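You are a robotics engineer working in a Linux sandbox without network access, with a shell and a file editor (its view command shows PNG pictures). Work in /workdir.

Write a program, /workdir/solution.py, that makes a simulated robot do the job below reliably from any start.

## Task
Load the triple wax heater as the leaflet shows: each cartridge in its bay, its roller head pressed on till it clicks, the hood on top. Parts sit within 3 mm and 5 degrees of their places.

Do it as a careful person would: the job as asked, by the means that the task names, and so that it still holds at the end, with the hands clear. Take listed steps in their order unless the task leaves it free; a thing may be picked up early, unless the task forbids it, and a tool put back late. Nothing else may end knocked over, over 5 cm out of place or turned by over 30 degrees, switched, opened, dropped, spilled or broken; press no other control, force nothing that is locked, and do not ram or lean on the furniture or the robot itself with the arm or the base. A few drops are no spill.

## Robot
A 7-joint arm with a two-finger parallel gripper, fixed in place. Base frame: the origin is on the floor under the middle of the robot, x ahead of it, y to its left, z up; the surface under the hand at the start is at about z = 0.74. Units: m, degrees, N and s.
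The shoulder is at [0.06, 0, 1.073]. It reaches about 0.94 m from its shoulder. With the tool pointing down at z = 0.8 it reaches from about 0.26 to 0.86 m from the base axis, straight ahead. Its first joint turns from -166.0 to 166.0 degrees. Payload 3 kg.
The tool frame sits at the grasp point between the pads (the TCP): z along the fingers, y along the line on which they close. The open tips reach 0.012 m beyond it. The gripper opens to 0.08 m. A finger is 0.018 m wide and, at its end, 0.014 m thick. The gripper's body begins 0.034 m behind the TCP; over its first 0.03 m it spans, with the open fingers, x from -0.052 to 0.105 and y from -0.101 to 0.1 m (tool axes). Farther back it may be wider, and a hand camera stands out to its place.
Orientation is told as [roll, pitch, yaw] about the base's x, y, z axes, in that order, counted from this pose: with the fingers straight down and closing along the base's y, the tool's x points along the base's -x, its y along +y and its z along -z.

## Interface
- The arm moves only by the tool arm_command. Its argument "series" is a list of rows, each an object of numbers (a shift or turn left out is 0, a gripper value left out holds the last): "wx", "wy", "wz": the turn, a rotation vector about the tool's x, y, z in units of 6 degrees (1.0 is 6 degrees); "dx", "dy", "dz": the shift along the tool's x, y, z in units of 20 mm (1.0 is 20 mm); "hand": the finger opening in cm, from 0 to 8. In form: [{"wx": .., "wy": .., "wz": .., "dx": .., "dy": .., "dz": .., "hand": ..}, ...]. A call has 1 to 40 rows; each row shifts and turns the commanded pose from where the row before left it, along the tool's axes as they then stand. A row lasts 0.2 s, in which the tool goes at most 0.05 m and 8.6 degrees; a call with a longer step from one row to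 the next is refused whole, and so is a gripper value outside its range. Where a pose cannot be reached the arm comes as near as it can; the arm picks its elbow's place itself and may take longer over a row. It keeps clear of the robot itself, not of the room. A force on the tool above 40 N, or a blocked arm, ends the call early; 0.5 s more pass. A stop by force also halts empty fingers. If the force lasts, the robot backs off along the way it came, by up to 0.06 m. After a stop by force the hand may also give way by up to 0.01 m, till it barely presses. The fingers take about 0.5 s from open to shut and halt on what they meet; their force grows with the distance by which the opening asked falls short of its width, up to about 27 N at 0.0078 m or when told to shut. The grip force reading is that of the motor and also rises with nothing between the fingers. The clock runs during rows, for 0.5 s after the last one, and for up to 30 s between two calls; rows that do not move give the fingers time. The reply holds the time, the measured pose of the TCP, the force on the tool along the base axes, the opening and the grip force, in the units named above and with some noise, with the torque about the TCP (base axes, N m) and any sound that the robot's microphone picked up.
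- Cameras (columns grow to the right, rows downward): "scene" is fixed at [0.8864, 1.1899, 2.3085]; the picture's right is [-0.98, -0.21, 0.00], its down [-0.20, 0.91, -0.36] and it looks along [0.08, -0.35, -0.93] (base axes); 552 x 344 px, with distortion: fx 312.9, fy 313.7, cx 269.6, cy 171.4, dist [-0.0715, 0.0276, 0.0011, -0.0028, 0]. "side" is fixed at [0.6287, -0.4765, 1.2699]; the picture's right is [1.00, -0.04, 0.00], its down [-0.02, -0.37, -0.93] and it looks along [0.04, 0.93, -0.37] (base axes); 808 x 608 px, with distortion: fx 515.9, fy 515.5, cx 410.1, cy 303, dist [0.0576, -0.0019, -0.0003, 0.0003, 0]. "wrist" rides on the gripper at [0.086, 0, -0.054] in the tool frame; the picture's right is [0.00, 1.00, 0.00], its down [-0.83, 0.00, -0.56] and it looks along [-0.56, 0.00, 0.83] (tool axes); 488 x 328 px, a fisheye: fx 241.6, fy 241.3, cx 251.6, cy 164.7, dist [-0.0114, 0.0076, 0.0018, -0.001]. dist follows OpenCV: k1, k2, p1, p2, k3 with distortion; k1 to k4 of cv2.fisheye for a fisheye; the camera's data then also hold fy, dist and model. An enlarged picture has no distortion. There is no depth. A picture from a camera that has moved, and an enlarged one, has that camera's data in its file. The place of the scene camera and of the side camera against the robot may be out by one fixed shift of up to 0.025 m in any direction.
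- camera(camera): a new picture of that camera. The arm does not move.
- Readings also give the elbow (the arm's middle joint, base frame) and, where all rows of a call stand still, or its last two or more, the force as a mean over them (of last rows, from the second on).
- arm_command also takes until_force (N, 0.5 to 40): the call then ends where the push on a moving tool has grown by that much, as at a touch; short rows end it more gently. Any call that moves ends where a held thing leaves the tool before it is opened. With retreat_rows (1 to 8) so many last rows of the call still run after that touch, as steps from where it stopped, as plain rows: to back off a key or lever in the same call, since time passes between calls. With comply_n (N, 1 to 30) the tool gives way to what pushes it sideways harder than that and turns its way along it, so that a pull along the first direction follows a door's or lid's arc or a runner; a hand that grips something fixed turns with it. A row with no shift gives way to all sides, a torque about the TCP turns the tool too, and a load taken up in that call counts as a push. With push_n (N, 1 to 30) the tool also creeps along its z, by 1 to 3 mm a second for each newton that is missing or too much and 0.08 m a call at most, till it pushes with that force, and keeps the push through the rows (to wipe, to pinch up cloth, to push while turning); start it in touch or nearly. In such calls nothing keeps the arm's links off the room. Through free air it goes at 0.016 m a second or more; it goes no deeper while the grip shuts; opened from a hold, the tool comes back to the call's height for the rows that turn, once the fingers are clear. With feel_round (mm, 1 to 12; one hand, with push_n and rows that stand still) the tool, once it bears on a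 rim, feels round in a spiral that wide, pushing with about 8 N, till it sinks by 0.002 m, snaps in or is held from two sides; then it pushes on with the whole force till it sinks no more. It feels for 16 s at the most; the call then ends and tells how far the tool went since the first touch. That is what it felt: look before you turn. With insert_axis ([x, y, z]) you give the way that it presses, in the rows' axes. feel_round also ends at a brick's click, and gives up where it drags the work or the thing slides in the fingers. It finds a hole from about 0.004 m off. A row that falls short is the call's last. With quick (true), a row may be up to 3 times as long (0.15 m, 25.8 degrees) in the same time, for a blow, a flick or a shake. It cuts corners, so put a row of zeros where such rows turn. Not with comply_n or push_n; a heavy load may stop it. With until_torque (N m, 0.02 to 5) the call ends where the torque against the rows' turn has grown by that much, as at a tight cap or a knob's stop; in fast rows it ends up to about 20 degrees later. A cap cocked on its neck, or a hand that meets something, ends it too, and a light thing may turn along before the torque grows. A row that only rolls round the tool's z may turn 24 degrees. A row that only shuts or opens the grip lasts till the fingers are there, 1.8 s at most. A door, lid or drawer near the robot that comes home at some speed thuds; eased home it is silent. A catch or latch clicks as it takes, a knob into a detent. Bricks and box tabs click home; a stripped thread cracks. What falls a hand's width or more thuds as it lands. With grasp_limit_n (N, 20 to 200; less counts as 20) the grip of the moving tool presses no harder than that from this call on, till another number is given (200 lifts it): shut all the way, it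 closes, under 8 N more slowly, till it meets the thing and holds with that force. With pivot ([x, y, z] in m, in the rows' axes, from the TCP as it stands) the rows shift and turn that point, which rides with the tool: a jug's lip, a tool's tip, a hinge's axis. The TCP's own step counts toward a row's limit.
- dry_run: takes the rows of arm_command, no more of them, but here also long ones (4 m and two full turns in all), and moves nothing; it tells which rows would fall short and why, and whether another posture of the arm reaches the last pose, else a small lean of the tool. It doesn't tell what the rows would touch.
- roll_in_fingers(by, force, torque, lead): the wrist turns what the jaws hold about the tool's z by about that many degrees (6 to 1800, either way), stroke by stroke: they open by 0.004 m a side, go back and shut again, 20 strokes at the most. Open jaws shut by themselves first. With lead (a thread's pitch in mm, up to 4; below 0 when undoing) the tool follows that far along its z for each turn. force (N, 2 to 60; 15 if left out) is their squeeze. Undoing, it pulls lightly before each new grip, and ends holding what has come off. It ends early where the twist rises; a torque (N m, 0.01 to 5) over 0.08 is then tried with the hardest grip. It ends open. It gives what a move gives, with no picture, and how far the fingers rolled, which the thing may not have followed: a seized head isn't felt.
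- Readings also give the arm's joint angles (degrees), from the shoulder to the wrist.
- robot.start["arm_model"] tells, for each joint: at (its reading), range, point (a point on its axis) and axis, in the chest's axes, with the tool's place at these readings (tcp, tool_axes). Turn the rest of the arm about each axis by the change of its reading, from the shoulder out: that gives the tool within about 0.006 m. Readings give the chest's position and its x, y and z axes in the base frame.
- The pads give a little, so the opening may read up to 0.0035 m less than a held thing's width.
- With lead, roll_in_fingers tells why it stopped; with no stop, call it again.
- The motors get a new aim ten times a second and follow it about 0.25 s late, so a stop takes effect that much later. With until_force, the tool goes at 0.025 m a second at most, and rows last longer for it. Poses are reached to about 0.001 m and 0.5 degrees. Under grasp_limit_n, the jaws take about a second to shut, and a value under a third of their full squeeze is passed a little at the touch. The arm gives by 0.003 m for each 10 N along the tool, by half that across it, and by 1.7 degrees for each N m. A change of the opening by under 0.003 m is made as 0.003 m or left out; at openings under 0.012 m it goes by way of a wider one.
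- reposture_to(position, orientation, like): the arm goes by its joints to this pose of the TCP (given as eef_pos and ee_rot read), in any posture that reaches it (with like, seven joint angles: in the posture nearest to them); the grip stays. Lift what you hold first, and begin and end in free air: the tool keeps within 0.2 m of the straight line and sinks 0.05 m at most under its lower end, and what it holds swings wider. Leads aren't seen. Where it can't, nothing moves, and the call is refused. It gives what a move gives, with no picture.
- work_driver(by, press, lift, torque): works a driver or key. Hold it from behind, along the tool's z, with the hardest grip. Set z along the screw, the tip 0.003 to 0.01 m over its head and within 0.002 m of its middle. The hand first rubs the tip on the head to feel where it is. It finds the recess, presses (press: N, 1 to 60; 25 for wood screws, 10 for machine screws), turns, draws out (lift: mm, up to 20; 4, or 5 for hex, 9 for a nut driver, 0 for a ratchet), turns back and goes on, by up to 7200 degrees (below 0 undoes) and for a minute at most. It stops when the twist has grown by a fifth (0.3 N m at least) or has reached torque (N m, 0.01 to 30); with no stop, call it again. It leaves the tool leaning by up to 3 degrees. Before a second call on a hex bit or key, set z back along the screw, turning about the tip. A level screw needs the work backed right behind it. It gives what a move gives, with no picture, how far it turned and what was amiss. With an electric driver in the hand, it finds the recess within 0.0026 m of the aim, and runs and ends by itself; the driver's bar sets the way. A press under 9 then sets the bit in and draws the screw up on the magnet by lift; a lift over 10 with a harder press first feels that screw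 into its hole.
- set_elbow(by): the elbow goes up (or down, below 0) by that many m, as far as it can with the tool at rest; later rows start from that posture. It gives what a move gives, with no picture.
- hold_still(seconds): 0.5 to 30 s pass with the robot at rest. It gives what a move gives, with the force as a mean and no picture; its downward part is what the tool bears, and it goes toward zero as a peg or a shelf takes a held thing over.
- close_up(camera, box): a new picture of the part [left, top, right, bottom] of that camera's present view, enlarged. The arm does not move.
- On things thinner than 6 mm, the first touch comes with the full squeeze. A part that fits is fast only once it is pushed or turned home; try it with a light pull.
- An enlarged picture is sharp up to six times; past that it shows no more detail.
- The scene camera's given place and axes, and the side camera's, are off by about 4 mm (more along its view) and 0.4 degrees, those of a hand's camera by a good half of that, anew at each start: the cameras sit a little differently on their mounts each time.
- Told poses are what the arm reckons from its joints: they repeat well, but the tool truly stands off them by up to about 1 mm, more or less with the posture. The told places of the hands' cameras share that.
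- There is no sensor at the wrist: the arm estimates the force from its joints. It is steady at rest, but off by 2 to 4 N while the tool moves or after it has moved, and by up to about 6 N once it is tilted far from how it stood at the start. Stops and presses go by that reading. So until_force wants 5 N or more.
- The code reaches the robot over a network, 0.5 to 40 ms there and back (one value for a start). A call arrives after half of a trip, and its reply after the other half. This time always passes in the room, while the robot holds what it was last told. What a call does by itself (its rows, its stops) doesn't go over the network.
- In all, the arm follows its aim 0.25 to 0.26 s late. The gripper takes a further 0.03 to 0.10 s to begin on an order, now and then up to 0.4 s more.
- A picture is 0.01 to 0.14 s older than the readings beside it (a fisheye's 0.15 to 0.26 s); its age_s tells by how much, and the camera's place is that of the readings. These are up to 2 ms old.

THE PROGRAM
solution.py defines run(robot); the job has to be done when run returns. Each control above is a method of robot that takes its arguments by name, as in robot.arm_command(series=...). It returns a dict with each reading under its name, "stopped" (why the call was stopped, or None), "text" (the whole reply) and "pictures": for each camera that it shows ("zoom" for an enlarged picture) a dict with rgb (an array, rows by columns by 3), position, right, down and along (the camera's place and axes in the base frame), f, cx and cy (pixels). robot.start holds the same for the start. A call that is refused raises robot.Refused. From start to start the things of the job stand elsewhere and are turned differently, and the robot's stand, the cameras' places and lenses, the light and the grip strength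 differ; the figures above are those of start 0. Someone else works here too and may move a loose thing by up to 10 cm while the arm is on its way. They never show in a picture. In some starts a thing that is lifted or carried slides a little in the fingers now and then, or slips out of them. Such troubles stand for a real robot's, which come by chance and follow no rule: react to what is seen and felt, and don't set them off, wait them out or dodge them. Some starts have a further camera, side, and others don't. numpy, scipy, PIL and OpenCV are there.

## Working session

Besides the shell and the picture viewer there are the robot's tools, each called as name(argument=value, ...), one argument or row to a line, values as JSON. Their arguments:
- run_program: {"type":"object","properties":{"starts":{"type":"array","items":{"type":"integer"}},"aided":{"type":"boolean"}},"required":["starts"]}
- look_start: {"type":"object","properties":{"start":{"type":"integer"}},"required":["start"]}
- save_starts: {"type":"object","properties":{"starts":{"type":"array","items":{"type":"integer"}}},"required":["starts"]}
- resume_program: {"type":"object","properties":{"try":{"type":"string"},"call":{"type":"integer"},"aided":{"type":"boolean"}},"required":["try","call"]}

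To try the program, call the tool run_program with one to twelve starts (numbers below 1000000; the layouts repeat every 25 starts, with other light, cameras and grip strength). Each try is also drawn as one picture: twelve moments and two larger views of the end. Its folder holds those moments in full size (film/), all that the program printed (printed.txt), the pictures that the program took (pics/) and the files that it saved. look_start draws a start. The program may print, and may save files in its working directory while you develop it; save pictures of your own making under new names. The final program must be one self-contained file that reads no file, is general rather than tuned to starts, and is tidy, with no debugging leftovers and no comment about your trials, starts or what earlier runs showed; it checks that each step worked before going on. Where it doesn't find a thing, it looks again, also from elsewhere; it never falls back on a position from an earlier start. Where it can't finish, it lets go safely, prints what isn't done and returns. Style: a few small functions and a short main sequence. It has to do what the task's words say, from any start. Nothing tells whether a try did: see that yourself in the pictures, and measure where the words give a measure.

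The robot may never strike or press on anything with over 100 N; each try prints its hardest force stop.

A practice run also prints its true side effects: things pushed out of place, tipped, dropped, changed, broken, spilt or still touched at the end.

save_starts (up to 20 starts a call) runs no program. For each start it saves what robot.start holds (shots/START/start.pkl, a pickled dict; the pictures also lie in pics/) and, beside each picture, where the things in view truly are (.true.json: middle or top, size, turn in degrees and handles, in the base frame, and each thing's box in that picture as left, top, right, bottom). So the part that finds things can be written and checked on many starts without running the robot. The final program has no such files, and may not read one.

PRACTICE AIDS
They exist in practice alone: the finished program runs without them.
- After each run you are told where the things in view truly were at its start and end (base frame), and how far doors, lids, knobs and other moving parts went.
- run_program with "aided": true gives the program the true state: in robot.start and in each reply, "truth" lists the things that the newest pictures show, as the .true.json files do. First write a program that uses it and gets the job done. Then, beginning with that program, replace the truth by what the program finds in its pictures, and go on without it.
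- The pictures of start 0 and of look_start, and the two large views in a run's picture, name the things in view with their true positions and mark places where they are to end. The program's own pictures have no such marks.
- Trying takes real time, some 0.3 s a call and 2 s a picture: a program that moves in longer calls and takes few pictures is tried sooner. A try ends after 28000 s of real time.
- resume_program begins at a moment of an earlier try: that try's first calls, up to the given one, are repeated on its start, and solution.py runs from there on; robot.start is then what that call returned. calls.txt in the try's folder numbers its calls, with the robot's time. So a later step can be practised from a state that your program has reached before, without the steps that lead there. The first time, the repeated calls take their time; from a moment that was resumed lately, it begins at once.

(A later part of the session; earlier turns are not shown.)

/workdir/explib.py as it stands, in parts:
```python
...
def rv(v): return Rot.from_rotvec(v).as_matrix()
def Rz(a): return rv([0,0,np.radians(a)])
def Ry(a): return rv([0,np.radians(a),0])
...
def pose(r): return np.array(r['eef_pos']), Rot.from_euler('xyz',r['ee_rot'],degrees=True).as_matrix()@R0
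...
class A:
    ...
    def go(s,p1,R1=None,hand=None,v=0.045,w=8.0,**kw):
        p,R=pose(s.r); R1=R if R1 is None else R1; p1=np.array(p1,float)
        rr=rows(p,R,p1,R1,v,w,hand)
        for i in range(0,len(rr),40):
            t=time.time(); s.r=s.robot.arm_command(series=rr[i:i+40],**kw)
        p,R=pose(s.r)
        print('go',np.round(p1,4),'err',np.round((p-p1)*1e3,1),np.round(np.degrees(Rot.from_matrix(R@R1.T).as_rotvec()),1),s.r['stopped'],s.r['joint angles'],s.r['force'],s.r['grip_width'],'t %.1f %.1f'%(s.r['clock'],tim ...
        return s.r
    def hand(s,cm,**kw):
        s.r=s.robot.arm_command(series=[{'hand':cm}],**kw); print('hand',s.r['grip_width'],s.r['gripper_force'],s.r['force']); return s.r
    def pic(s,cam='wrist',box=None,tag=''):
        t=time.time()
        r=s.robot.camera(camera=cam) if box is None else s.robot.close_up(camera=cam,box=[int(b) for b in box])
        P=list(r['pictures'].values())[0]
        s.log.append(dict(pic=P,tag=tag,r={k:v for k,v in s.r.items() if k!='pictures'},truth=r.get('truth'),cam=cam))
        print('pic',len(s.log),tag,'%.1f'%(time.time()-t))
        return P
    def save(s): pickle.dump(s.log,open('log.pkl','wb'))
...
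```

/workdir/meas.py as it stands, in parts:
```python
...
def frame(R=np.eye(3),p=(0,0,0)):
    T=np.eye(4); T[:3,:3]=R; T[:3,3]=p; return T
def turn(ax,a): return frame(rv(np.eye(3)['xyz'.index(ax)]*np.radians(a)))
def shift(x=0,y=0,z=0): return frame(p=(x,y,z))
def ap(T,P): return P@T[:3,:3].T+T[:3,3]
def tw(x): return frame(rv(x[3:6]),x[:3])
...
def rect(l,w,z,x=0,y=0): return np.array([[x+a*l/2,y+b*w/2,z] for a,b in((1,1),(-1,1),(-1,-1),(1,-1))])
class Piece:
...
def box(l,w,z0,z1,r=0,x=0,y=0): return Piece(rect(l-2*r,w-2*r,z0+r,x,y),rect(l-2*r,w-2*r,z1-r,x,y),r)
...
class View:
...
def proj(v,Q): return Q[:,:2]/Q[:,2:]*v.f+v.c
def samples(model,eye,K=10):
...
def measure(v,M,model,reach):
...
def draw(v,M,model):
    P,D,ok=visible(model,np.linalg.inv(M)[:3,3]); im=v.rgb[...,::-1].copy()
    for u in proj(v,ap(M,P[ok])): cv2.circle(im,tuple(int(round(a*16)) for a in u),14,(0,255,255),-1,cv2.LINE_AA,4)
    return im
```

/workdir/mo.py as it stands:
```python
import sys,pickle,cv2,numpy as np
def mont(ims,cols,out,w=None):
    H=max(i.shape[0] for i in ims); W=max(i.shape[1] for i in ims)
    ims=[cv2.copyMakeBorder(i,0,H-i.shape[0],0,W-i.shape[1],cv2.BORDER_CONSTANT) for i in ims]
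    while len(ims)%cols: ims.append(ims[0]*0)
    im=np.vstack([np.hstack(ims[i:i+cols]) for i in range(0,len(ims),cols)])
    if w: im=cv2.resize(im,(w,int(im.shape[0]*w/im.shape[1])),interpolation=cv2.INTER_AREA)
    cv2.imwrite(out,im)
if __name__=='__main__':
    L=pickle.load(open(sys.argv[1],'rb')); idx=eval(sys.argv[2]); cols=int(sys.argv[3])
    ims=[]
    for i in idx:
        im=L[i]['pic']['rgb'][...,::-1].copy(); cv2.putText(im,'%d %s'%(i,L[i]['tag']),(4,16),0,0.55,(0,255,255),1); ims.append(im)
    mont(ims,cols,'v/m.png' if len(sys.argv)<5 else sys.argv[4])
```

View /workdir/v/a.png

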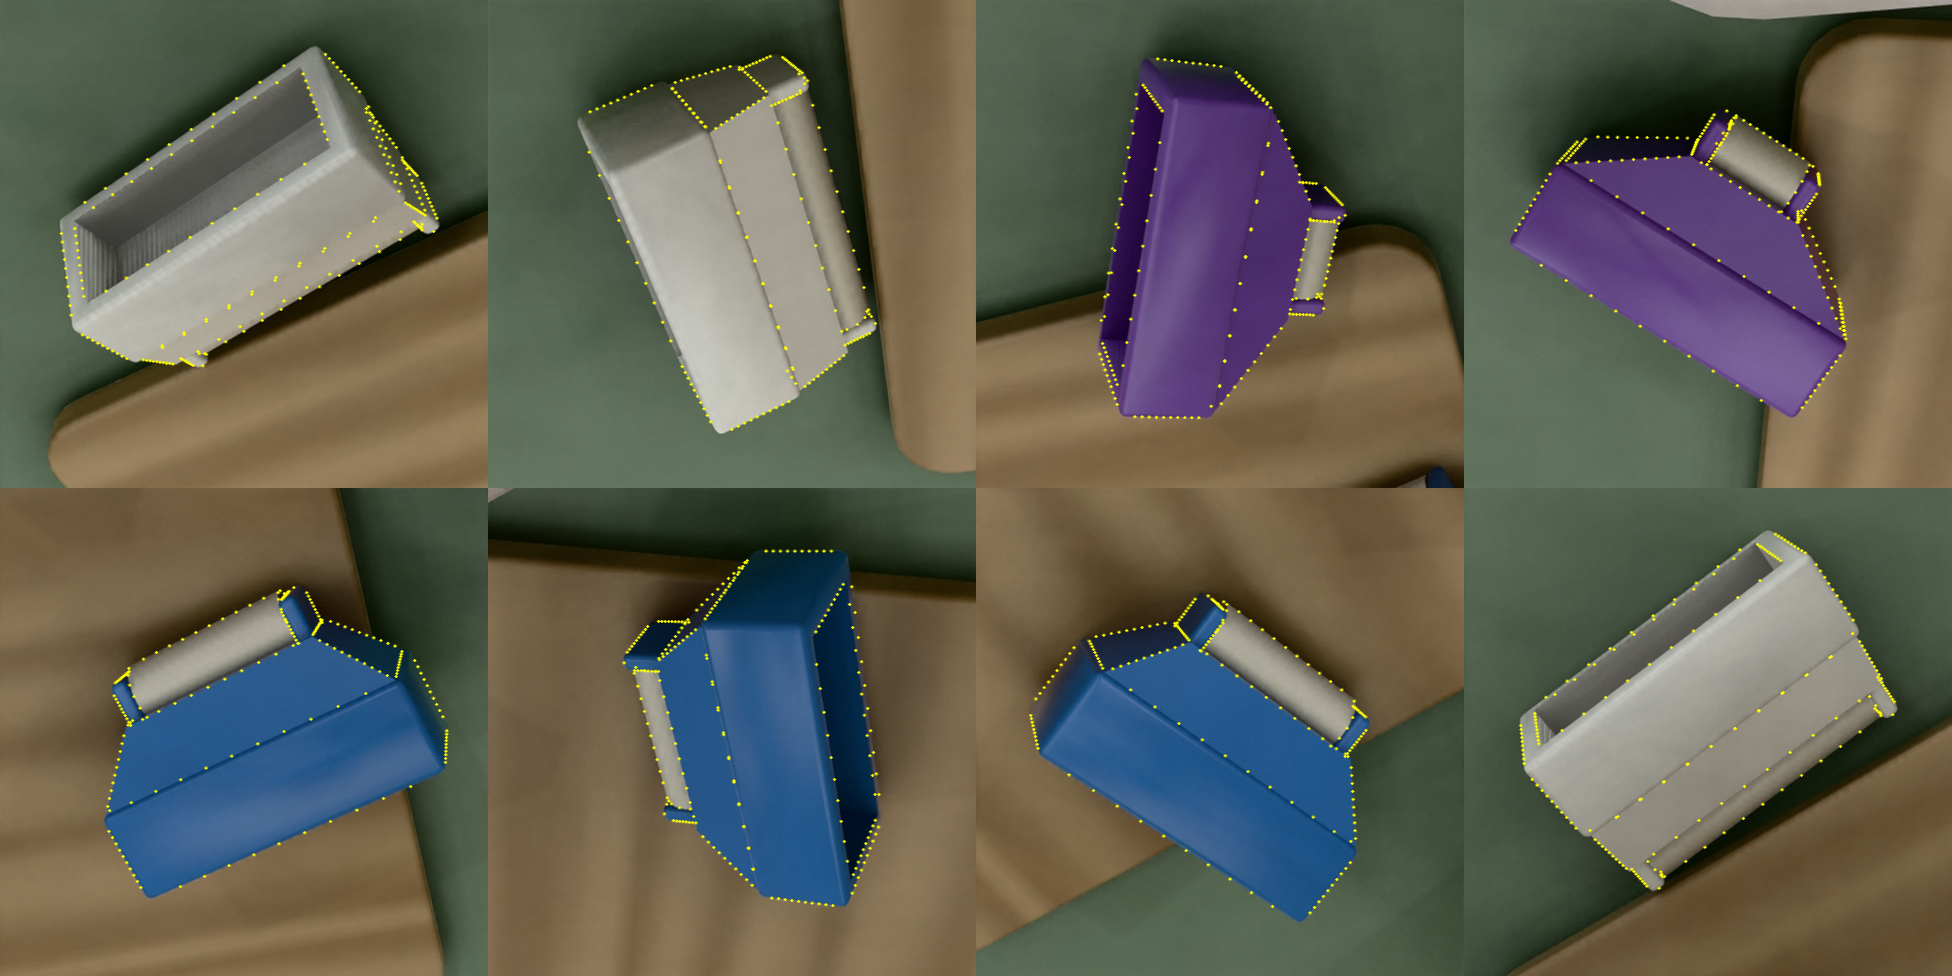

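```bash
cd /workdir
cat > m3.py <<'E'
from meas import *
L=pickle.load(open('runs/005_start0/log.pkl','rb')); V=[View(l['pic']) for l in L]
R0=np.diag([-1.,1,-1])
def tool(r): return frame(Rot.from_euler('xyz',r['ee_rot'],degrees=True).as_matrix()@R0,r['eef_pos'])
def grip(p,k):
    p={a:b/1e3 for a,b in p.items()}
    C=shift(p['cx'],0,p['cz'])@turn('y',-34.3)
    cube=Piece(ap(C,rect(p['ca'],p['cw'],-p['cb']/2)),ap(C,rect(p['ca'],p['cw'],p['cb']/2)))
    bb=box(p['bt'],p['bw'],p['b0'],p['b1'],0,p['bx'])
    P=[cube,bb,Piece(rect(p['h1']-.008,p['hl']-.008,p['hz']-.004),rect(p['h2']-.008,p['hl']-.008,-0.094),0.004)]
    P+=[box(p['pw'],p['pt'],p['p0'],p['p1'],0.001,0,s*(k/2+p['pt']/2)) for s in(-1,1)]
    return P,[]
par=dict(cx=93,cz=-64,ca=26,cb=26,cw=26,bt=20,bw=30,b0=-95,b1=-57,bx=-42,h1=42,h2=56,hl=202,hz=-37,pw=18,pt=14,p0=-9,p1=9)
def run(cam,par,out):
    ims=[]
    for i in (0,2,3,4,5,6,7):
        M=np.linalg.inv(V[i].T0@tw(cam))@tool(L[i]['r']); ims.append((i,M))
    return ims
def solve(par,free,cam,reach):
    obs=[(i,measure(V[i],M,grip(par,L[i]['r']['grip_width']),reach)) for i,M in run(cam,par,0)]
    def res(x):
        p=dict(par); p.update({n:par[n]+x[6+i] for i,n in enumerate(free)}); c=cam+x[:6]*1e-3; out=[]
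        for (i,M),(_,(idx,u,n)) in zip(run(c,p,0),obs):
            P=samples(grip(p,L[i]['r']['grip_width']),np.linalg.inv(M)[:3,3])[0][idx]; e=((proj(V[i],ap(M,P))-u)*n).sum(1); out.append(np.sign(e)*np.sqrt(np.log1p((e*5/reach)**2)))
        return np.concatenate(out+[x[6:]*.5,c[3:]/0.005])
    x=least_squares(res,np.zeros(6+len(free)),max_nfev=8).x
    p=dict(par); p.update({n:par[n]+x[6+i] for i,n in enumerate(free)}); return p,cam+x[:6]*1e-3
# coarse camera shift
best=max((sum(len(measure(V[i],M,grip(par,L[i]['r']['grip_width']),4)[0]) for i,M in run(np.array([x,y,0,0,0,0])*1e-3,par,0)[:4]),x,y) for x in range(-24,25,4) for y in range(-24,25,4)); print(best)
cam=np.array([best[1],best[2],0,0,0,0])*1e-3
for k,reach in enumerate((20,16,12,10,8,6,4,3)): par,cam=solve(par,list(par) if k>1 else [],cam,reach)
print({k:round(float(v),1) for k,v in par.items()},cam)
ims=[]
for i,M in run(cam,par,0):
    im=draw(V[i],M,grip(par,L[i]['r']['grip_width'])); u=proj(V[i],ap(M,np.zeros((1,3))))[0]; cv2.drawMarker(im,(int(u[0]),int(u[1])),(0,0,255)); ims.append(im[60:560,80:700])
mont([ims[i] for i in(0,2,3,4,5,6)],3,'v/a.png'); pickle.dump(cam,open('sidecam.pkl','wb'))
E
time python3 m3.py
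```

```text
(669, 16, 0)
{'cx': 92.3, 'cz': -65.4, 'ca': 24.0, 'cb': 23.8, 'cw': 23.8, 'bt': 22.2, 'bw': 31.7, 'b0': -92.3, 'b1': -59.2, 'bx': -40.8, 'h1': 37.0, 'h2': 49.4, 'hl': 195.7, 'hz': -34.8, 'pw': 16.9, 'pt': 14.6, 'p0': -5.7, 'p1': 11.2} [ 0.01530493  0.00245339  0.00184522  0.00120518 -0.00249504 -0.00404926]
real	0m27.126s
user	0m32.301s
sys	0m0.359s
```

View /workdir/v/a.png

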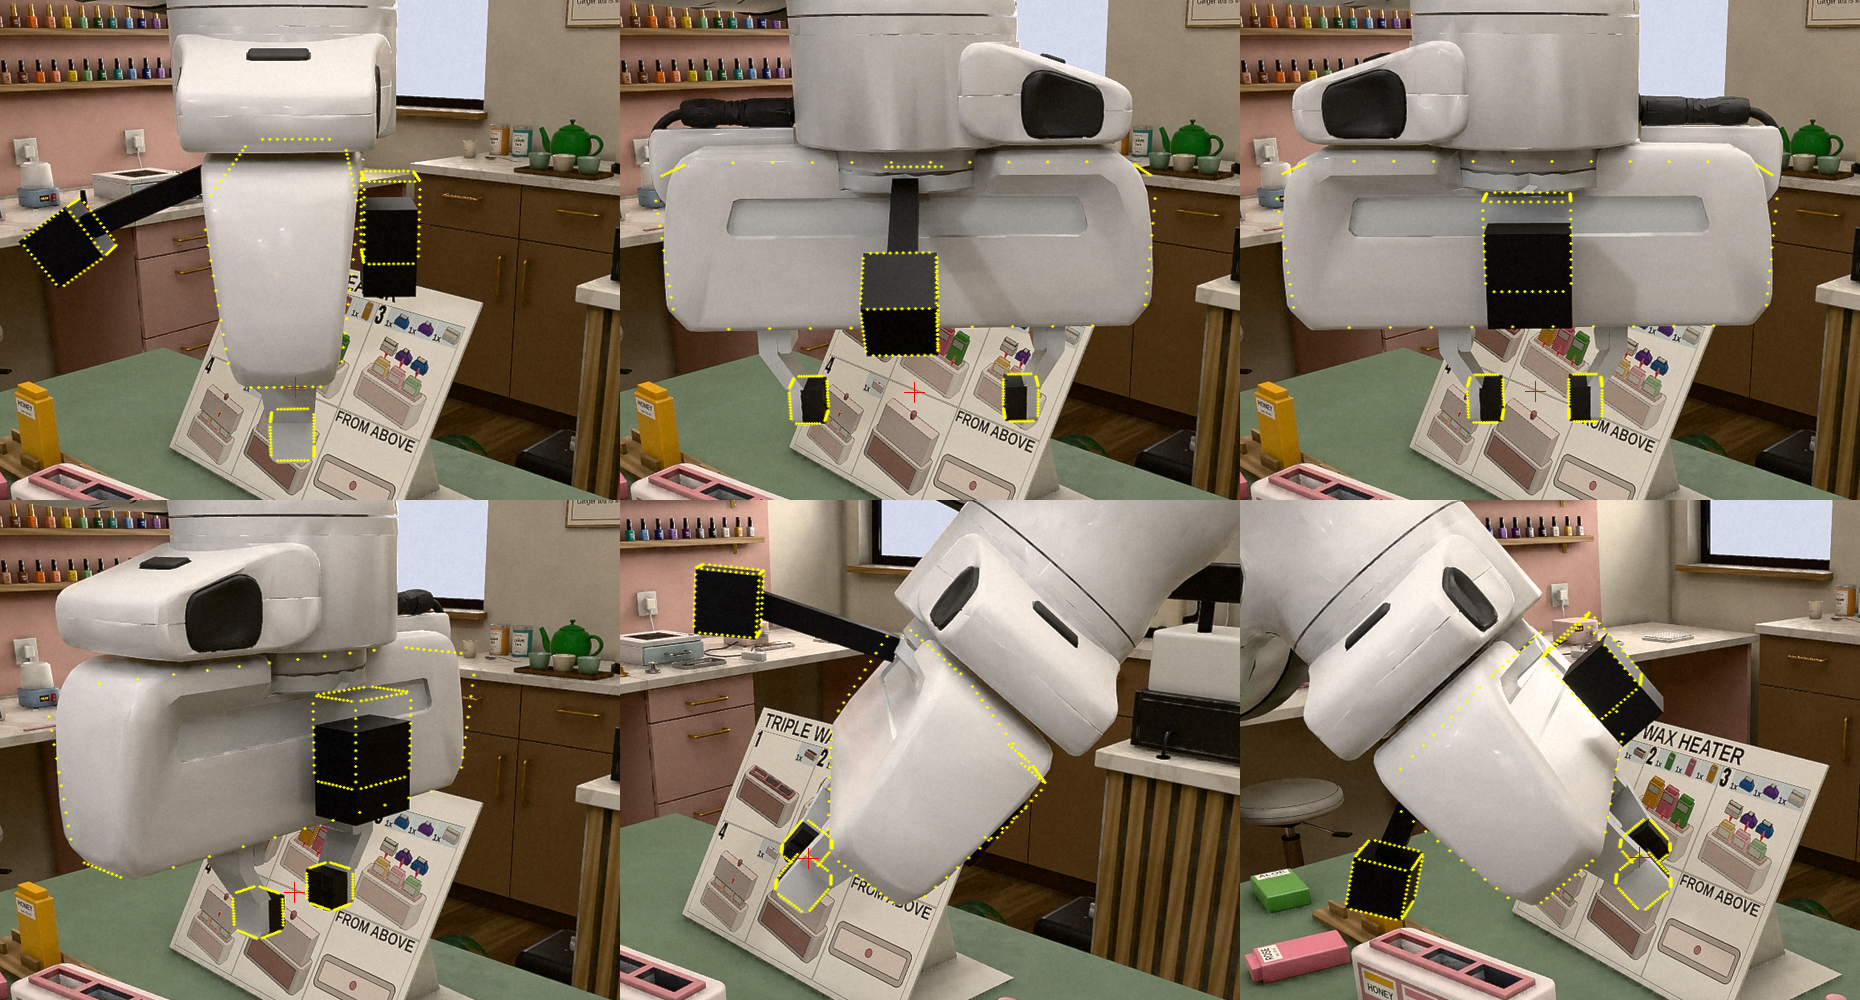

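```bash
cd /workdir
cat > kin.py <<'E'
class Kin:
    def __init__(s,st):
        m=st['arm_model']; c=np.array(st['chest position']); s.at=np.array(m['at']); s.lim=np.array(m['range']); s.pt=np.array(m['point'])+c; s.ax=np.array(m['axis']); s.ax/=np.linalg.norm(s.ax,axis=1)[:,None]
        s.p=np.array(m['tcp'])+c; s.R=Rot.from_matrix(np.array(m['tool_axes']).T).as_matrix()
    def fk(s,q):
        R=np.eye(3); t=np.zeros(3); A=[];P=[]
        for i in range(7):
            A.append(R@s.ax[i]); P.append(R@s.pt[i]+t); Ri=rv(s.ax[i]*np.radians(q[i]-s.at[i])); t=R@(s.pt[i]-Ri@s.pt[i])+t; R=R@Ri
        p=R@s.p+t; A=np.array(A)
        return p,R@s.R,np.c_[np.cross(A,p-np.array(P)),A].T
    def ik(s,p1,R1,q7=None):
        az=np.degrees(np.arctan2(p1[1],p1[0]-0.06)); best=None
        for q7 in(-170,-80,10,90):
            q0=np.array([az,20,0,110,0,55,q7],float); q=q0.copy()
            for it in range(80):
                p,R,J=s.fk(q); e=np.r_[p1-p,Rot.from_matrix(R1@R.T).as_rotvec()]; Ji=J.T@np.linalg.inv(J@J.T+1e-3*np.eye(6)); n=np.radians(q0-q)*[.3,0,.3,0,.1,0,0]*(it<60)
                d=Ji@e+n-Ji@(J@n); q=np.clip(q+np.degrees(d)/max(1,abs(d).max()/0.4),s.lim[:,0]+3,s.lim[:,1]-3)
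            c=np.linalg.norm(e)*1e4+abs(q[2])*.01+abs(q[4])*.01
            if best is None or c<best[0]: best=(c,q,np.linalg.norm(e))
        return best[1],best[2]
def rep(a,K,p,R):
    p=np.array(p,float); q,e=K.ik(p,R); t=time.time(); c=a.r['clock']
    try: a.r=a.robot.reposture_to(position=list(map(float,p)),orientation=list(map(float,Rot.from_matrix(R@R0).as_euler('xyz',degrees=True))),like=list(map(float,q)))
    except a.robot.Refused as x: print('refused',x,np.round(q),e); return
    pp,RR=pose(a.r); print('rep',np.round(q),'%.4f'%e,'->',a.r['joint angles'],'err',np.round((pp-p)*1e3,1),np.round(np.degrees(Rot.from_matrix(RR@R.T).as_rotvec()),1),'dt %.1f real %.1f'%(a.r['clock']-c,time.time()-t),a.r['stopped'],'fk',np.round((K.fk(a.r['joint angles'])[0]-pp)*1e3,1))
def extra(r): print('   ',[l for l in r['text'].split('\n') if l.split(':')[0] not in('clock','eef_pos','ee_rot','force','grip_width','joint angles','elbow','chest position','chest axes',"joints allow a turn about the tool's z of",'truth')])
def truth(a,names):
    r=a.robot.camera(camera='scene')
    for t in r.get('truth',[]):
        if any(n in t['name'] for n in names): print('   T',t['name'],t['centre'],t['yaw'],t['tilt'])
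E
cat explib.py kin.py - > solution.py <<'E'
def run(robot):
    a=A(robot); K=Kin(robot.start)
    rep(a,K,[0.45,0.0,1.1],Rz(170)@R0@Ry(-30))
    rep(a,K,[0.4,0.1,0.95],Rz(90)@R0@Ry(50))
    a.go([0.4,0.1,0.87])
    rep(a,K,[0.4,0.1,0.87],Rz(90)@R0@Ry(-34))
    rep(a,K,[0.4,0.1,1.0],Rz(-60)@R0)
    Rg=Rz(135)@R0
    rep(a,K,[0.2724,0.6609,0.93],Rg)
    a.go([0.2724,0.6609,0.838],Rg,hand=5,v=0.02);a.go([0.2724,0.6609,0.838],Rg); a.hand(0)
    a.pic('wrist',[170,130,334,328],'held')
    a.go([0.2724,0.6609,0.96],Rg)
    Rh=Rz(142.5)@R0; ex=Rz(-37.5)[:,0]; ey=Rz(-37.5)[:,1]; bay=np.array([0.414,0.416,0.825+0.089])-0.066*ex; up=np.array([0,0,1.])
    a.go(bay+up*0.04,Rh)
    for dx,dy,dyaw in [(0,0,0),(1,0,0),(2,0,0),(0,1,0),(0,2,0),(0,-2,0),(0,0,3)]:
        print('== offset',dx,dy,dyaw)
        p=bay+(dx*ex+dy*ey)*1e-3; R=Rz(dyaw)@Rh
        a.go(p+up*0.006,R,v=0.01); a.go(p+up*0.005,R); robot.hold_still(seconds=0.5)
        if dx==dy==dyaw==0: a.pic('wrist',[130,60,374,328],'over bay')
        extra(a.go(p-up*0.012,R,v=0.002,until_force=8)); truth(a,['heater'])
        a.go(pose(a.r)[0]+up*0.02,v=0.01)
    p=bay+(2*ex+2*ey)*1e-3
    a.go(p+up*0.003,Rh,v=0.01)
    a.r=robot.arm_command(series=[{}]*10,push_n=10,feel_round=4); print(a.r['text']); truth(a,['heater'])
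    extra(a.go(pose(a.r)[0]-up*0.08,v=0.005,until_force=10)); print(a.r['eef_pos'])
    a.hand(5); a.go(pose(a.r)[0]+up*0.08); a.hand(8); truth(a,['heater','honey'])
    a.pic('wrist',[130,60,374,328],'in bay')
    a.save()
E
```

```text
(no output)
```

run_program(
  starts=[0],
  aided=true,
)

```text
start 0: the program ran to its end; ended at 90 s after 64 calls; force stops 0; side effects: none; picture: runs/006_start0/film.png
truly, at the start (base frame, m): triple wax heater middle [0.414, 0.416, 0.782], turned -37.0 degrees; honey wax cartridge middle [0.272, 0.661, 0.803], turned -45.0 degrees; rose wax cartridge middle [0.192, 0.577, 0.752], turned -59.0 degrees; aloe wax cartridge middle [0.09, 0.796, 0.752], turned 34.0 degrees; clear hood middle [0.789, 0.278, 0.797], turned 2.0 degrees; wide roller head middle [0.639, 0.166, 0.751], turned 142.0 degrees; narrow roller head middle [0.537, 0.28, 0.757], turned -163.0 degrees; medium roller head middle [0.59, 0.347, 0.76], turned -30.0 degrees; cartridge board middle [0.272, 0.661, 0.752], turned -45.0 degrees
truly, at the end (base frame, m): triple wax heater middle [0.412, 0.415, 0.782], turned -36.0 degrees; honey wax cartridge middle [0.359, 0.456, 0.874], turned -36.0 degrees; rose wax cartridge middle [0.192, 0.577, 0.752], turned -59.0 degrees; aloe wax cartridge middle [0.09, 0.796, 0.752], turned 34.0 degrees; clear hood middle [0.789, 0.278, 0.797], turned 2.0 degrees; wide roller head middle [0.639, 0.166, 0.751], turned 142.0 degrees; narrow roller head middle [0.537, 0.28, 0.757], turned -163.0 degrees; medium roller head middle [0.59, 0.347, 0.76], turned -30.0 degrees; cartridge board middle [0.272, 0.661, 0.752], turned -45.0 degrees; wax heater leaflet middle [0.636, 0.62, 0.873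], turned -50.0 degrees; roller head board middle [0.668, 0.279, 0.744], turned -45.0 degrees
.3 12.4] [ 0.  -0.1  0.3] stopped in row 6: the force on the tool changed by as much as was asked; the commanded pose now lies on the row's line, as far along as the tool got [51.9, 12.7, 4.7, 127.5, -1.8, 39.8, -87.9] [-0.3, -1.1, 1.2] 0.0251 t 71.0 4.5
    ['torque: [0.25, -0.07, 0.06]', 'gripper_force: 26.7', "stopped in row 6: the force on the tool changed by as much as was asked; the commanded pose now lies on the row's line, as far along as the tool got"]
   T triple wax heater [0.412, 0.415, 0.782] -36.0 0
   T wax heater leaflet [0.636, 0.62, 0.873] -50.0 0
go [0.3612 0.4565 0.9344] err [ 1.  -0.3 -0.1] [0. 0. 0.] None [51.6, 10.6, 5.0, 127.0, -1.5, 42.5, -88.3] [-0.2, -0.3, -1.0] 0.0251 t 72.1 2.6
go [0.3644 0.4565 0.917 ] err [-0.3  0.2  0.2] [-0.2  0.1 -0.2] None [51.6, 12.7, 4.7, 127.0, -1.5, 40.6, -84.9] [-1.3, -0.9, -0.5] 0.0251 t 73.1 2.3
clock: 86.0
eef_pos: [0.3597, 0.4574, 0.9093]
ee_rot: [1.4, -0.1, 143.7]
force: [0.0, 0.1, 0.5]
mean force: [-0.85, -0.67, 7.27]
torque: [0.08, -0.1, 0.12]
grip_width: 0.0251
gripper_force: 27.0
joint angles: [50.8, 13.7, 6.0, 126.6, -1.9, 41.1, -85.7]
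elbow: [0.1509, 0.1252, 1.3611]
joints allow a turn about the tool's z of: [210.0, -130.0]
the tool went since the first touch: [-0.0045, 0.0004, -0.0053]
chest position: [-0.0, -0.0001, 1.073]
chest axes: [[1.0, 0.0, 0.0], [0.0, 1.0, 0.0], [0.0, 0.0, 1.0]]
stopped in row 10: it sank and bears again, or is held from two sides; the commanded pose is now the measured one
   T triple wax heater [0.412, 0.415, 0.782] -36.0 0
   T wax heater leaflet [0.636, 0.62, 0.873] -50.0 0
go [0.3597 0.4574 0.8293] err [ 0.   0.1 79.9] [0. 0. 0.] stopped in row 3: the force on the tool changed by as much as was asked; the commanded pose now lies on the row's line, as far along as the tool got [50.6, 13.8, 6.1, 126.6, -2.0, 41.1, -85.6] [0.0, -0.8, 1.6] 0.0251 t 87.1 2.7
    ['torque: [0.21, 0.04, 0.12]', 'gripper_force: 27.0', "stopped in row 3: the force on the tool changed by as much as was asked; the commanded pose now lies on the row's line, as far along as the tool got"]
[0.3597, 0.4575, 0.9092]
hand 0.05 0.0 [0.3, -0.5, 1.2]
go [0.3597 0.4575 0.9892] err [-0.5 -0.8 -0.6] [0. 0. 0.] None [49.6, 5.9, 7.2, 123.7, -0.7, 51.8, -86.5] [0.0, -0.2, -0.9] 0.05 t 88.9 1.3
hand 0.08 0.2 [-0.3, -0.1, -0.5]
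   T triple wax heater [0.412, 0.415, 0.782] -36.0 0
   T honey wax cartridge [0.359, 0.456, 0.874] -36.0 2
   T wax heater leaflet [0.636, 0.62, 0.873] -50.0 0
pic 3 in bay 0.7
```

```bash
cd /workdir; ls runs; sed 's/the force on the tool changed by as much as was asked; the commanded pose now lies on the row.s line, as far along as the tool got/TOUCH/g' runs/006_start0/printed.txt | grep -v leaflet | head -62 | cut -c1-260; python3 mo.py runs/006_start0/log.pkl "[0,1,2]" 3 v/a.png
```

```text
002_start1
004_start0
005_start0
006_start0
rep [  -1.   -9.   -1.  122.    4.   97. -173.] 0.0000 -> [0.0, -9.3, -2.0, 122.5, 3.7, 96.6, -172.4] err [-0.2  0.3  0.3] [-0.1  0.  -0. ] dt 6.7 real 6.2 None fk [-0.1 -0.1 -0.4]
rep [ 26.  -4.  10. 146. -39.  76. -31.] 0.0000 -> [17.2, -4.2, 18.1, 146.2, -39.1, 75.4, -31.9] err [ 0.4 -0.2  0.3] [ 0.2 -0.1  0.2] dt 4.1 real 4.7 None fk [ 0.2 -0.1  0.2]
go [0.4  0.1  0.87] err [-0.1 -0.1 -0.3] [-0.1  0.1 -0.1] None [16.7, 8.5, 17.2, 145.7, -45.5, 68.5, -21.8] [1.1, 0.0, 0.3] 0.08 t 11.8 1.1
rep [  13.   -5.   -5.  161.   64.   38. -139.] 0.0000 -> [11.6, -5.3, -3.8, 161.3, 64.1, 37.6, -138.9] err [ 0.3 -0.6 -0.5] [-0.  -0.1 -0.2] dt 3.6 real 4.6 None fk [-0.3 -0.2 -0.1]
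rep [ 16. -29.   0. 159.  -0.  50.  76.] 0.0000 -> [15.2, -29.1, 1.4, 158.7, 0.8, 50.5, 75.8] err [-0.3  0.4  0.2] [-0.1  0.2  0.1] dt 5.8 real 7.7 None fk [0.2 0.3 0.7]
rep [ 72.  34.  -0.  91.  -0.  55. -63.] 0.0000 -> [70.2, 33.8, 2.5, 91.2, -1.6, 54.9, -61.9] err [-0.3  0.1 -0.2] [0.1 0.1 0.1] dt 4.1 real 5.2 None fk [-0.8  0.6  0.7]
go [0.2724 0.6609 0.838 ] err [ 0.3 -0.3  0.3] [ 0.1 -0.  -0. ] None [69.5, 42.0, 3.1, 92.2, -2.7, 45.8, -61.3] [-0.3, -0.8, 0.8] 0.05 t 26.8 1.9
go [0.2724 0.6609 0.838 ] err [ 0.2 -0.5  0.1] [0.1 0.1 0. ] None [69.5, 42.0, 3.0, 92.2, -2.7, 45.8, -61.3] [-0.4, -0.7, 0.5] 0.05 t 27.6 1.0
hand 0.0249 26.8 [-0.2, -0.7, 3.0]
pic 1 held 1.3
go [0.2724 0.6609 0.96  ] err [-0.3 -0.9 -1.2] [-0.1 -0.1  0. ] None [70.0, 31.6, 2.6, 90.4, -1.7, 58.1, -61.9] [-1.6, -1.5, -1.7] 0.0251 t 29.7 2.6
go [0.3616 0.4562 0.954 ] err [-0.1 -0.4  0.1] [ 0.2 -0.2 -0.2] None [55.3, 8.4, 1.2, 126.6, -0.2, 44.7, -85.6] [0.0, 1.8, -1.3] 0.0251 t 31.2 3.6
== offset 0 0 0
go [0.3616 0.4562 0.92  ] err [-0.9  0.9 -0.2] [0.  0.2 0.1] None [55.0, 12.1, 1.6, 127.3, -0.3, 40.7, -85.8] [-0.7, 0.3, -0.9] 0.0251 t 32.5 3.4
go [0.3616 0.4562 0.919 ] err [0.8 0.1 0.4] [0.  0.2 0.1] None [54.9, 12.2, 1.6, 127.3, -0.2, 40.6, -86.0] [-0.6, 0.4, -0.7] 0.0251 t 33.2 2.1
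pic 2 over bay 0.7
go [0.3616 0.4562 0.902 ] err [0.3 0.3 8.3] [-0.   0.1  0.1] stopped in row 8: TOUCH [54.8, 13.2, 1.6, 127.5, -0.4, 39.4, -85.9] [-0.8, -0.8, 2.1] 0.0251 t 36.4 5.9
    ['torque: [0.28, -0.12, 0.25]', 'gripper_force: 26.8', "stopped in row 8: TOUCH"]
   T triple wax heater [0.414, 0.416, 0.782] -37.0 0
go [0.3619 0.4565 0.9303] err [-0.7  0.   0.2] [-0.1 -0.4 -0.3] None [54.9, 10.9, 1.7, 127.1, -0.9, 41.9, -85.0] [-0.7, -0.2, -0.7] 0.0251 t 37.5 3.2
== offset 1 0 0
go [0.3624 0.4556 0.92  ] err [ 0.3 -0.1  0.1] [-0.2  0.1  0.3] None [54.5, 12.1, 1.9, 127.3, -0.5, 40.9, -86.1] [-1.1, -0.8, -0.1] 0.0251 t 38.4 2.5
go [0.3624 0.4556 0.919 ] err [-0.1 -0.2  0.1] [ 0.1  0.  -0.2] None [54.5, 12.0, 1.9, 127.6, -0.5, 40.3, -85.6] [-0.2, -0.8, -0.5] 0.0251 t 39.5 2.6
go [0.3624 0.4556 0.902 ] err [-0.5 -0.5  8. ] [-0.   0.1  0. ] stopped in row 7: TOUCH [54.3, 13.0, 2.1, 127.7, -0.5, 39.4, -85.7] [-0.4, -1.6, 1.6] 0.0251 t 42.4 5.0
    ['torque: [0.08, 0.04, 0.2]', 'gripper_force: 27.0', "stopped in row 7: TOUCH"]
   T triple wax heater [0.413, 0.416, 0.782] -37.0 0
go [0.3619 0.4551 0.93  ] err [0.8 0.  0. ] [ 0.1 -0.2 -0.1] None [54.1, 10.9, 2.3, 127.2, -0.6, 41.8, -85.6] [0.2, 0.5, -2.3] 0.0251 t 43.6 3.2
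== offset 2 0 0
go [0.3632 0.455  0.92  ] err [-0.1 -0.4  0. ] [ 0.1  0.  -0.2] None [54.0, 11.9, 2.3, 127.6, -0.7, 40.4, -85.6] [0.4, -0.2, -0.7] 0.0251 t 44.5 2.4
go [0.3632 0.455  0.919 ] err [-0.4  0.1  0.3] [ 0.1 -0.1  0.3] None [54.0, 12.0, 2.4, 127.5, -0.7, 40.4, -86.0] [0.2, -0.1, -0.3] 0.0251 t 45.2 1.6
go [0.3632 0.455  0.902 ] err [-0.7  0.   7.8] [0.1 0.1 0.4] stopped in row 7: TOUCH [53.8, 13.1, 2.5, 127.7, -0.8, 39.2, -85.9] [0.2, 0.2, 0.3] 0.0251 t 48.2 4.2
    ['torque: [0.01, 0.06, 0.28]', 'gripper_force: 26.8', "stopped in row 7: TOUCH"]
   T triple wax heater [0.413, 0.416, 0.782] -37.0 0
go [0.3625 0.455  0.9298] err [0.4 0.5 0.1] [ 0.  -0.1 -0.1] None [53.6, 10.9, 2.8, 127.2, -0.7, 41.8, -86.0] [0.0, 1.0, -3.3] 0.0251 t 49.3 2.9
== offset 0 1 0
go [0.3622 0.457  0.92  ] err [0.6 0.2 0.1] [-0.3 -0.1 -0.1] None [53.8, 12.3, 2.7, 126.9, -1.4, 41.1, -84.8] [-0.7, 0.2, -1.0] 0.0251 t 50.3 2.1
go [0.3622 0.457  0.919 ] err [-0.1 -0.2 -0.2] [ 0.1  0.1 -0.2] None [53.6, 12.2, 2.9, 127.3, -0.9, 40.4, -85.2] [-1.1, 0.3, -1.3] 0.0251 t 51.0 1.6
go [0.3622 0.457  0.902 ] err [-0.3 -1.3  7.8] [-0.2  0.3  0. ] stopped in row 7: TOUCH [53.5, 13.2, 3.0, 127.5, -1.0, 39.7, -85.4] [-1.0, -0.8, 1.0] 0.0251 t 54.0 5.1
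    ['torque: [0.05, -0.08, 0.19]', 'gripper_force: 27.2', "stopped in row 7: TOUCH"]
   T triple wax heater [0.413, 0.416, 0.782] -37.0 0
go [0.3619 0.4557 0.9298] err [0.3 0.9 0.2] [ 0.1 -0.1 -0.1] None [53.2, 11.1, 3.3, 126.9, -0.7, 42.2, -85.4] [-1.4, -0.7, -1.1] 0.0251 t 55.1 3.1
== offset 0 2 0
go [0.3629 0.4578 0.92  ] err [ 0.   0.5 -0.8] [-0.1  0.2 -0.1] None [53.2, 12.5, 3.3, 126.8, -0.9, 40.9, -85.3] [-1.1, -1.1, 1.1] 0.0251 t 56.0 2.3
go [0.3629 0.4578 0.919 ] err [-0.1 -0.9  0.7] [ 0.  -0.3  0. ] None [53.3, 12.2, 3.2, 127.3, -1.4, 40.4, -84.9] [-0.5, -1.6, 0.8] 0.0251 t 56.8 1.9
go [0.3629 0.4578 0.902 ] err [-0.1  0.6 12.3] [ 0.  -0.3 -0.1] stopped in row 6: TOUCH [53.2, 12.9, 3.4, 127.2, -1.6, 39.7, -84.7] [-1.1, -0.6, 2.6] 0.0251 t 59.5 4.8
    ['torque: [0.17, -0.1, 0.19]', 'gripper_force: 26.8', "stopped in row 6: TOUCH"]
   T triple wax heater [0.413, 0.416, 0.782] -37.0 0
go [0.3628 0.4584 0.9343] err [ 0.1 -0.2  0.4] [0. 0. 0.] None [52.9, 10.7, 3.7, 126.7, -1.3, 42.4, -84.9] [0.3, -1.1, -0.7] 0.0251 t 60.7 3.0
== offset 0 -2 0
go [0.3604 0.4546 0.92  ] err [-0.   0.1 -0.4] [-0.1  0.2  0.4] None [52.6, 11.9, 3.9, 127.7, -1.0, 40.6, -85.7] [0.0, -0.8, 0.1] 0.0251 t 61.6 2.2
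go [0.3604 0.4546 0.919 ] err [ 0.1 -0.4  0.1] [-0.1  0.2 -0.1] None [52.6, 11.9, 3.9, 127.8, -1.0, 40.6, -85.2] [0.4, -0.5, -0.2] 0.0251 t 62.4 1.7
go [0.3604 0.4546 0.902 ] err [ 0.1 -0.1  8.1] [ 0.2 -0.  -0. ] stopped in row 8: TOUCH [52.5, 12.7, 4.0, 128.3, -1.2, 38.8, -85.1] [0.0, -1.1, 2.6] 0.0251 t 65.5 5.5
    ['torque: [0.23, 0.05, 0.19]', 'gripper_force: 26.9', "stopped in row 8: TOUCH"]
   T triple wax heater [0.413, 0.416, 0.782] -37.0 0
go [0.3605 0.4545 0.9301] err [-0.3 -0.6  0.3] [ 0.1  0.  -0.1] None [52.2, 10.4, 4.3, 127.9, -1.0, 41.4, -85.3] [0.0, -0.4, -0.7] 0.0251 t 66.6 3.0
== offset 0 0 3
go [0.3616 0.4562 0.92  ] err [-0.1  0.1 -1. ] [-0.1 -0.1 -0.2] None [52.0, 12.1, 4.6, 127.5, -1.6, 40.4, -87.6] [-0.7, -0.9, -1.3] 0.0251 t 67.5 2.3
go [0.3616 0.4562 0.919 ] err [-0.1  0.2  0.9] [ 0.  -0.1  0.3] None [52.0, 12.0, 4.6, 127.5, -1.7, 40.5, -88.1] [-0.3, -0.5, -0.8] 0.0251 t 68.3 1.8
go [0.3616 0.4562 0.902 ] err [-0.4  0.3 12.4] [ 0.  -0.1  0.3] stopped in row 6: TOUCH [51.9, 12.7, 4.7, 127.5, -1.8, 39.8, -87.9] [-0.3, -1.1, 1.2] 0.0251 t 71.0 4.5
    ['torque: [0.25, -0.07, 0.06]', 'gripper_force: 26.7', "stopped in row 6: TOUCH"]
   T triple wax heater [0.412, 0.415, 0.782] -36.0 0
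go [0.3612 0.4565 0.9344] err [ 1.  -0.3 -0.1] [0. 0. 0.] None [51.6, 10.6, 5.0, 127.0, -1.5, 42.5, -88.3] [-0.2, -0.3, -1.0] 0.0251 t 72.1 2.6
```

View /workdir/v/a.png

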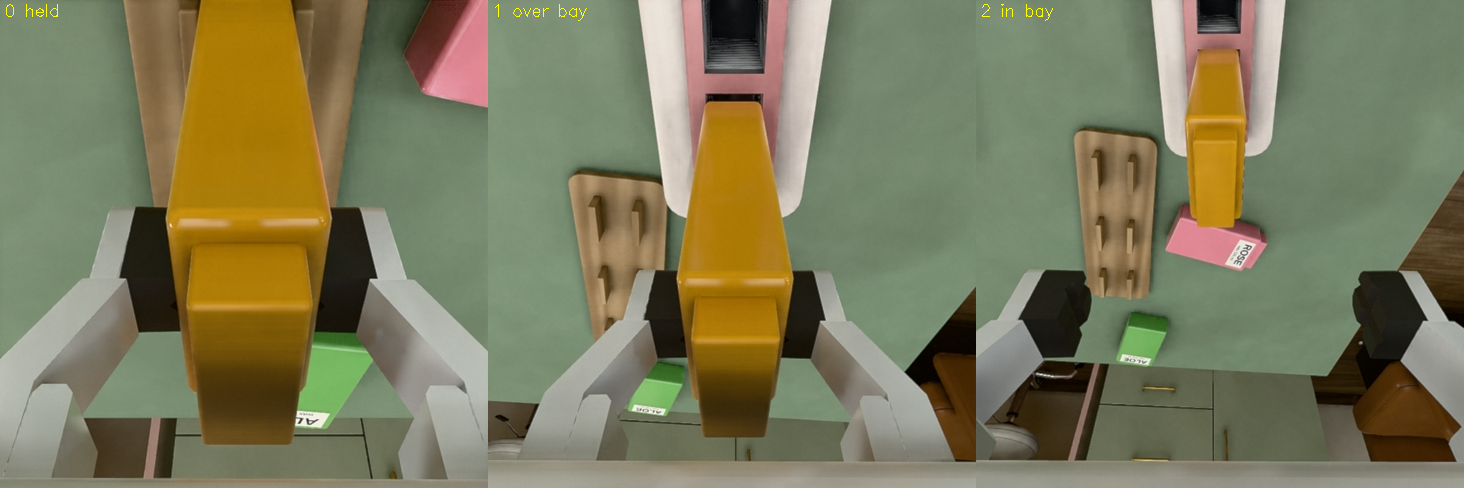

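```bash
cd /workdir
sed -n 8,20p runs/006_start0/calls.txt
cat explib.py kin.py - > solution.py <<'E'
def run(robot):
    a=A(robot); up=np.array([0,0,1.])
    Rh=Rz(142.5)@R0; ex=Rz(-37.5)[:,0]; ey=Rz(-37.5)[:,1]; bay=np.array([0.414,0.416,0.825+0.089])-0.066*ex
    def show(): print(a.r['clock'],'rel',np.round(Rz(-37.5).T@(pose(a.r)[0]-bay)*1e3,1),a.r['ee_rot'],a.r['force'],a.r['torque'],a.r['stopped'] and a.r['stopped'][:70]); extra(a.r)
    a.go(bay+up*0.002,Rh,v=0.005); show()
    for k in range(14):
        a.r=robot.arm_command(series=[{'dz':0.05}]*2); show()
        if a.r['force'][2]>30 or a.r['stopped']: break
    truth(a,['heater','honey'])
    for n in (15,25):
        a.r=robot.arm_command(series=[{}]*15,push_n=n); show()
    truth(a,['heater','honey'])
    a.pic('wrist',[130,60,374,328],'in bay')
    a.save()
E
sed -i 's/^def extra(r): print(\(.*\))$/def extra(r):\n    x=[l[:90] for l in r["text"].split("\\n") if l.split(":")[0] not in("clock","eef_pos","ee_rot","force","torque","gripper_force","grip_width","joint angles","elbow","chest position","chest axes","truth") and not l.startswith(("joints allow","stopped"))]\n    if x: print("   ",x)/' kin.py solution.py; sed -i "s/if any(n in t\['name'\] for n in names)/if any(n in t['name'] for n in names) and 'leaflet' not in t['name']/" kin.py solution.py
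```

```text
8 27.6 s arm_command
9 28.5 s arm_command
10 28.5 s close_up
11 29.7 s arm_command
12 31.2 s arm_command
13 32.5 s arm_command
14 33.2 s arm_command
15 34.2 s hold_still
16 34.3 s close_up
17 36.4 s arm_command
18 36.4 s camera
19 37.5 s arm_command
20 38.4 s arm_command
```

resume_program(
  try="runs/006_start0",
  call=16,
  aided=true,
)

```text
start 0: the program ran to its end; ended at 55 s after 20 calls; force stops 0; side effects: roll honey is still touched; picture: runs/007_start0/film.png
truly, at the start (base frame, m): triple wax heater middle [0.414, 0.416, 0.782], turned -37.0 degrees; honey wax cartridge middle [0.272, 0.661, 0.803], turned -45.0 degrees; rose wax cartridge middle [0.192, 0.577, 0.752], turned -59.0 degrees; aloe wax cartridge middle [0.09, 0.796, 0.752], turned 34.0 degrees; clear hood middle [0.789, 0.278, 0.797], turned 2.0 degrees; wide roller head middle [0.639, 0.166, 0.751], turned 142.0 degrees; narrow roller head middle [0.537, 0.28, 0.757], turned -163.0 degrees; medium roller head middle [0.59, 0.347, 0.76], turned -30.0 degrees; cartridge board middle [0.272, 0.661, 0.752], turned -45.0 degrees
truly, at the end (base frame, m): triple wax heater middle [0.414, 0.416, 0.782], turned -37.0 degrees; honey wax cartridge middle [0.362, 0.457, 0.843], turned -37.0 degrees; rose wax cartridge middle [0.192, 0.577, 0.752], turned -59.0 degrees; aloe wax cartridge middle [0.09, 0.796, 0.752], turned 34.0 degrees; clear hood middle [0.789, 0.278, 0.797], turned 2.0 degrees; wide roller head middle [0.639, 0.166, 0.751], turned 142.0 degrees; narrow roller head middle [0.537, 0.28, 0.757], turned -163.0 degrees; medium roller head middle [0.59, 0.347, 0.76], turned -30.0 degrees; cartridge board middle [0.272, 0.661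, 0.752], turned -45.0 degrees; wax heater leaflet middle [0.636, 0.62, 0.873], turned -50.0 degrees; roller head board middle [0.668, 0.279, 0.744], turned -45.0 degrees
go [0.3616 0.4562 0.916 ] err [0.1 0.  0.1] [-0.4 -0.5  0.2] None [55.2, 12.4, 1.4, 127.5, -1.4, 40.1, -85.0] [-0.7, 0.3, -0.1] 0.0251 t 35.0 1.5
35.0 rel [0.  0.1 2.1] [0.0, 0.6, 142.7] [-0.7, 0.3, -0.1] [0.13, -0.24, 0.11] None
36.0 rel [0.1 0.3 0.3] [0.0, 0.5, 142.6] [-0.4, -0.3, 0.0] [0.11, -0.21, 0.08] None
36.9 rel [ 0.3  0.2 -2.1] [0.0, 0.5, 142.6] [-0.8, -0.3, 0.3] [0.17, -0.19, 0.12] None
37.8 rel [ 0.4  0.2 -3.9] [0.0, 0.5, 142.6] [-1.1, -0.8, 0.9] [0.07, -0.19, 0.22] None
38.7 rel [ 0.4  0.2 -3.9] [0.0, 0.5, 142.6] [-1.5, -1.6, 5.1] [0.04, -0.12, 0.22] None
39.7 rel [ 0.5  0.4 -3.9] [0.1, 0.5, 142.6] [-2.0, -2.7, 9.3] [-0.02, -0.08, 0.23] None
40.6 rel [ 0.3  0.4 -4. ] [0.0, 0.6, 142.6] [-0.9, -2.8, 12.7] [-0.08, -0.09, 0.22] None
41.5 rel [ 0.4  0.6 -4.4] [-0.1, 0.5, 142.6] [-1.9, -1.9, 15.4] [-0.06, -0.17, 0.08] None
42.4 rel [ 0.3  0.7 -5.2] [-0.2, 0.5, 142.5] [-2.1, -2.3, 17.9] [-0.09, -0.02, 0.12] None
43.4 rel [ 0.2  0.7 -7.2] [-0.2, 0.5, 142.5] [-1.7, -1.9, 18.2] [-0.14, -0.08, 0.08] None
44.3 rel [ 0.2  1.  -9.4] [-0.2, 0.5, 142.5] [-1.0, -1.3, 18.2] [-0.05, -0.03, 0.18] None
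45.2 rel [  0.1   0.8 -11.7] [-0.2, 0.5, 142.5] [-1.0, -1.4, 18.3] [-0.02, -0.11, 0.32] None
46.1 rel [  0.1   0.8 -13.3] [-0.2, 0.5, 142.5] [-1.8, -2.0, 18.9] [-0.02, -0.02, 0.3] None
47.1 rel [  0.    1.1 -15.1] [-0.2, 0.5, 142.5] [-2.2, -2.8, 19.1] [-0.09, 0.0, 0.2] None
48.0 rel [ -0.1   1.  -17. ] [-0.2, 0.5, 142.5] [-2.3, -2.6, 19.2] [-0.07, 0.03, 0.23] None
   T triple wax heater [0.414, 0.416, 0.782] -37.0 0
   T honey wax cartridge [0.362, 0.457, 0.862] -37.0 0
51.5 rel [  0.    0.9 -17. ] [-0.2, 0.5, 142.5] [-1.1, -0.8, 12.5] [0.14, -0.01, 0.29] None
    ['mean force: [-1.33, -1.21, 14.04]']
55.1 rel [  0.    1.2 -35.2] [0.0, 0.4, 142.5] [-3.2, -3.2, 18.3] [-0.01, -0.02, 0.18] None
    ['mean force: [-2.9, -2.86, 18.4]']
   T triple wax heater [0.414, 0.416, 0.782] -37.0 0
   T honey wax cartridge [0.362, 0.457, 0.844] -37.0 0
pic 1 in bay 0.7
```

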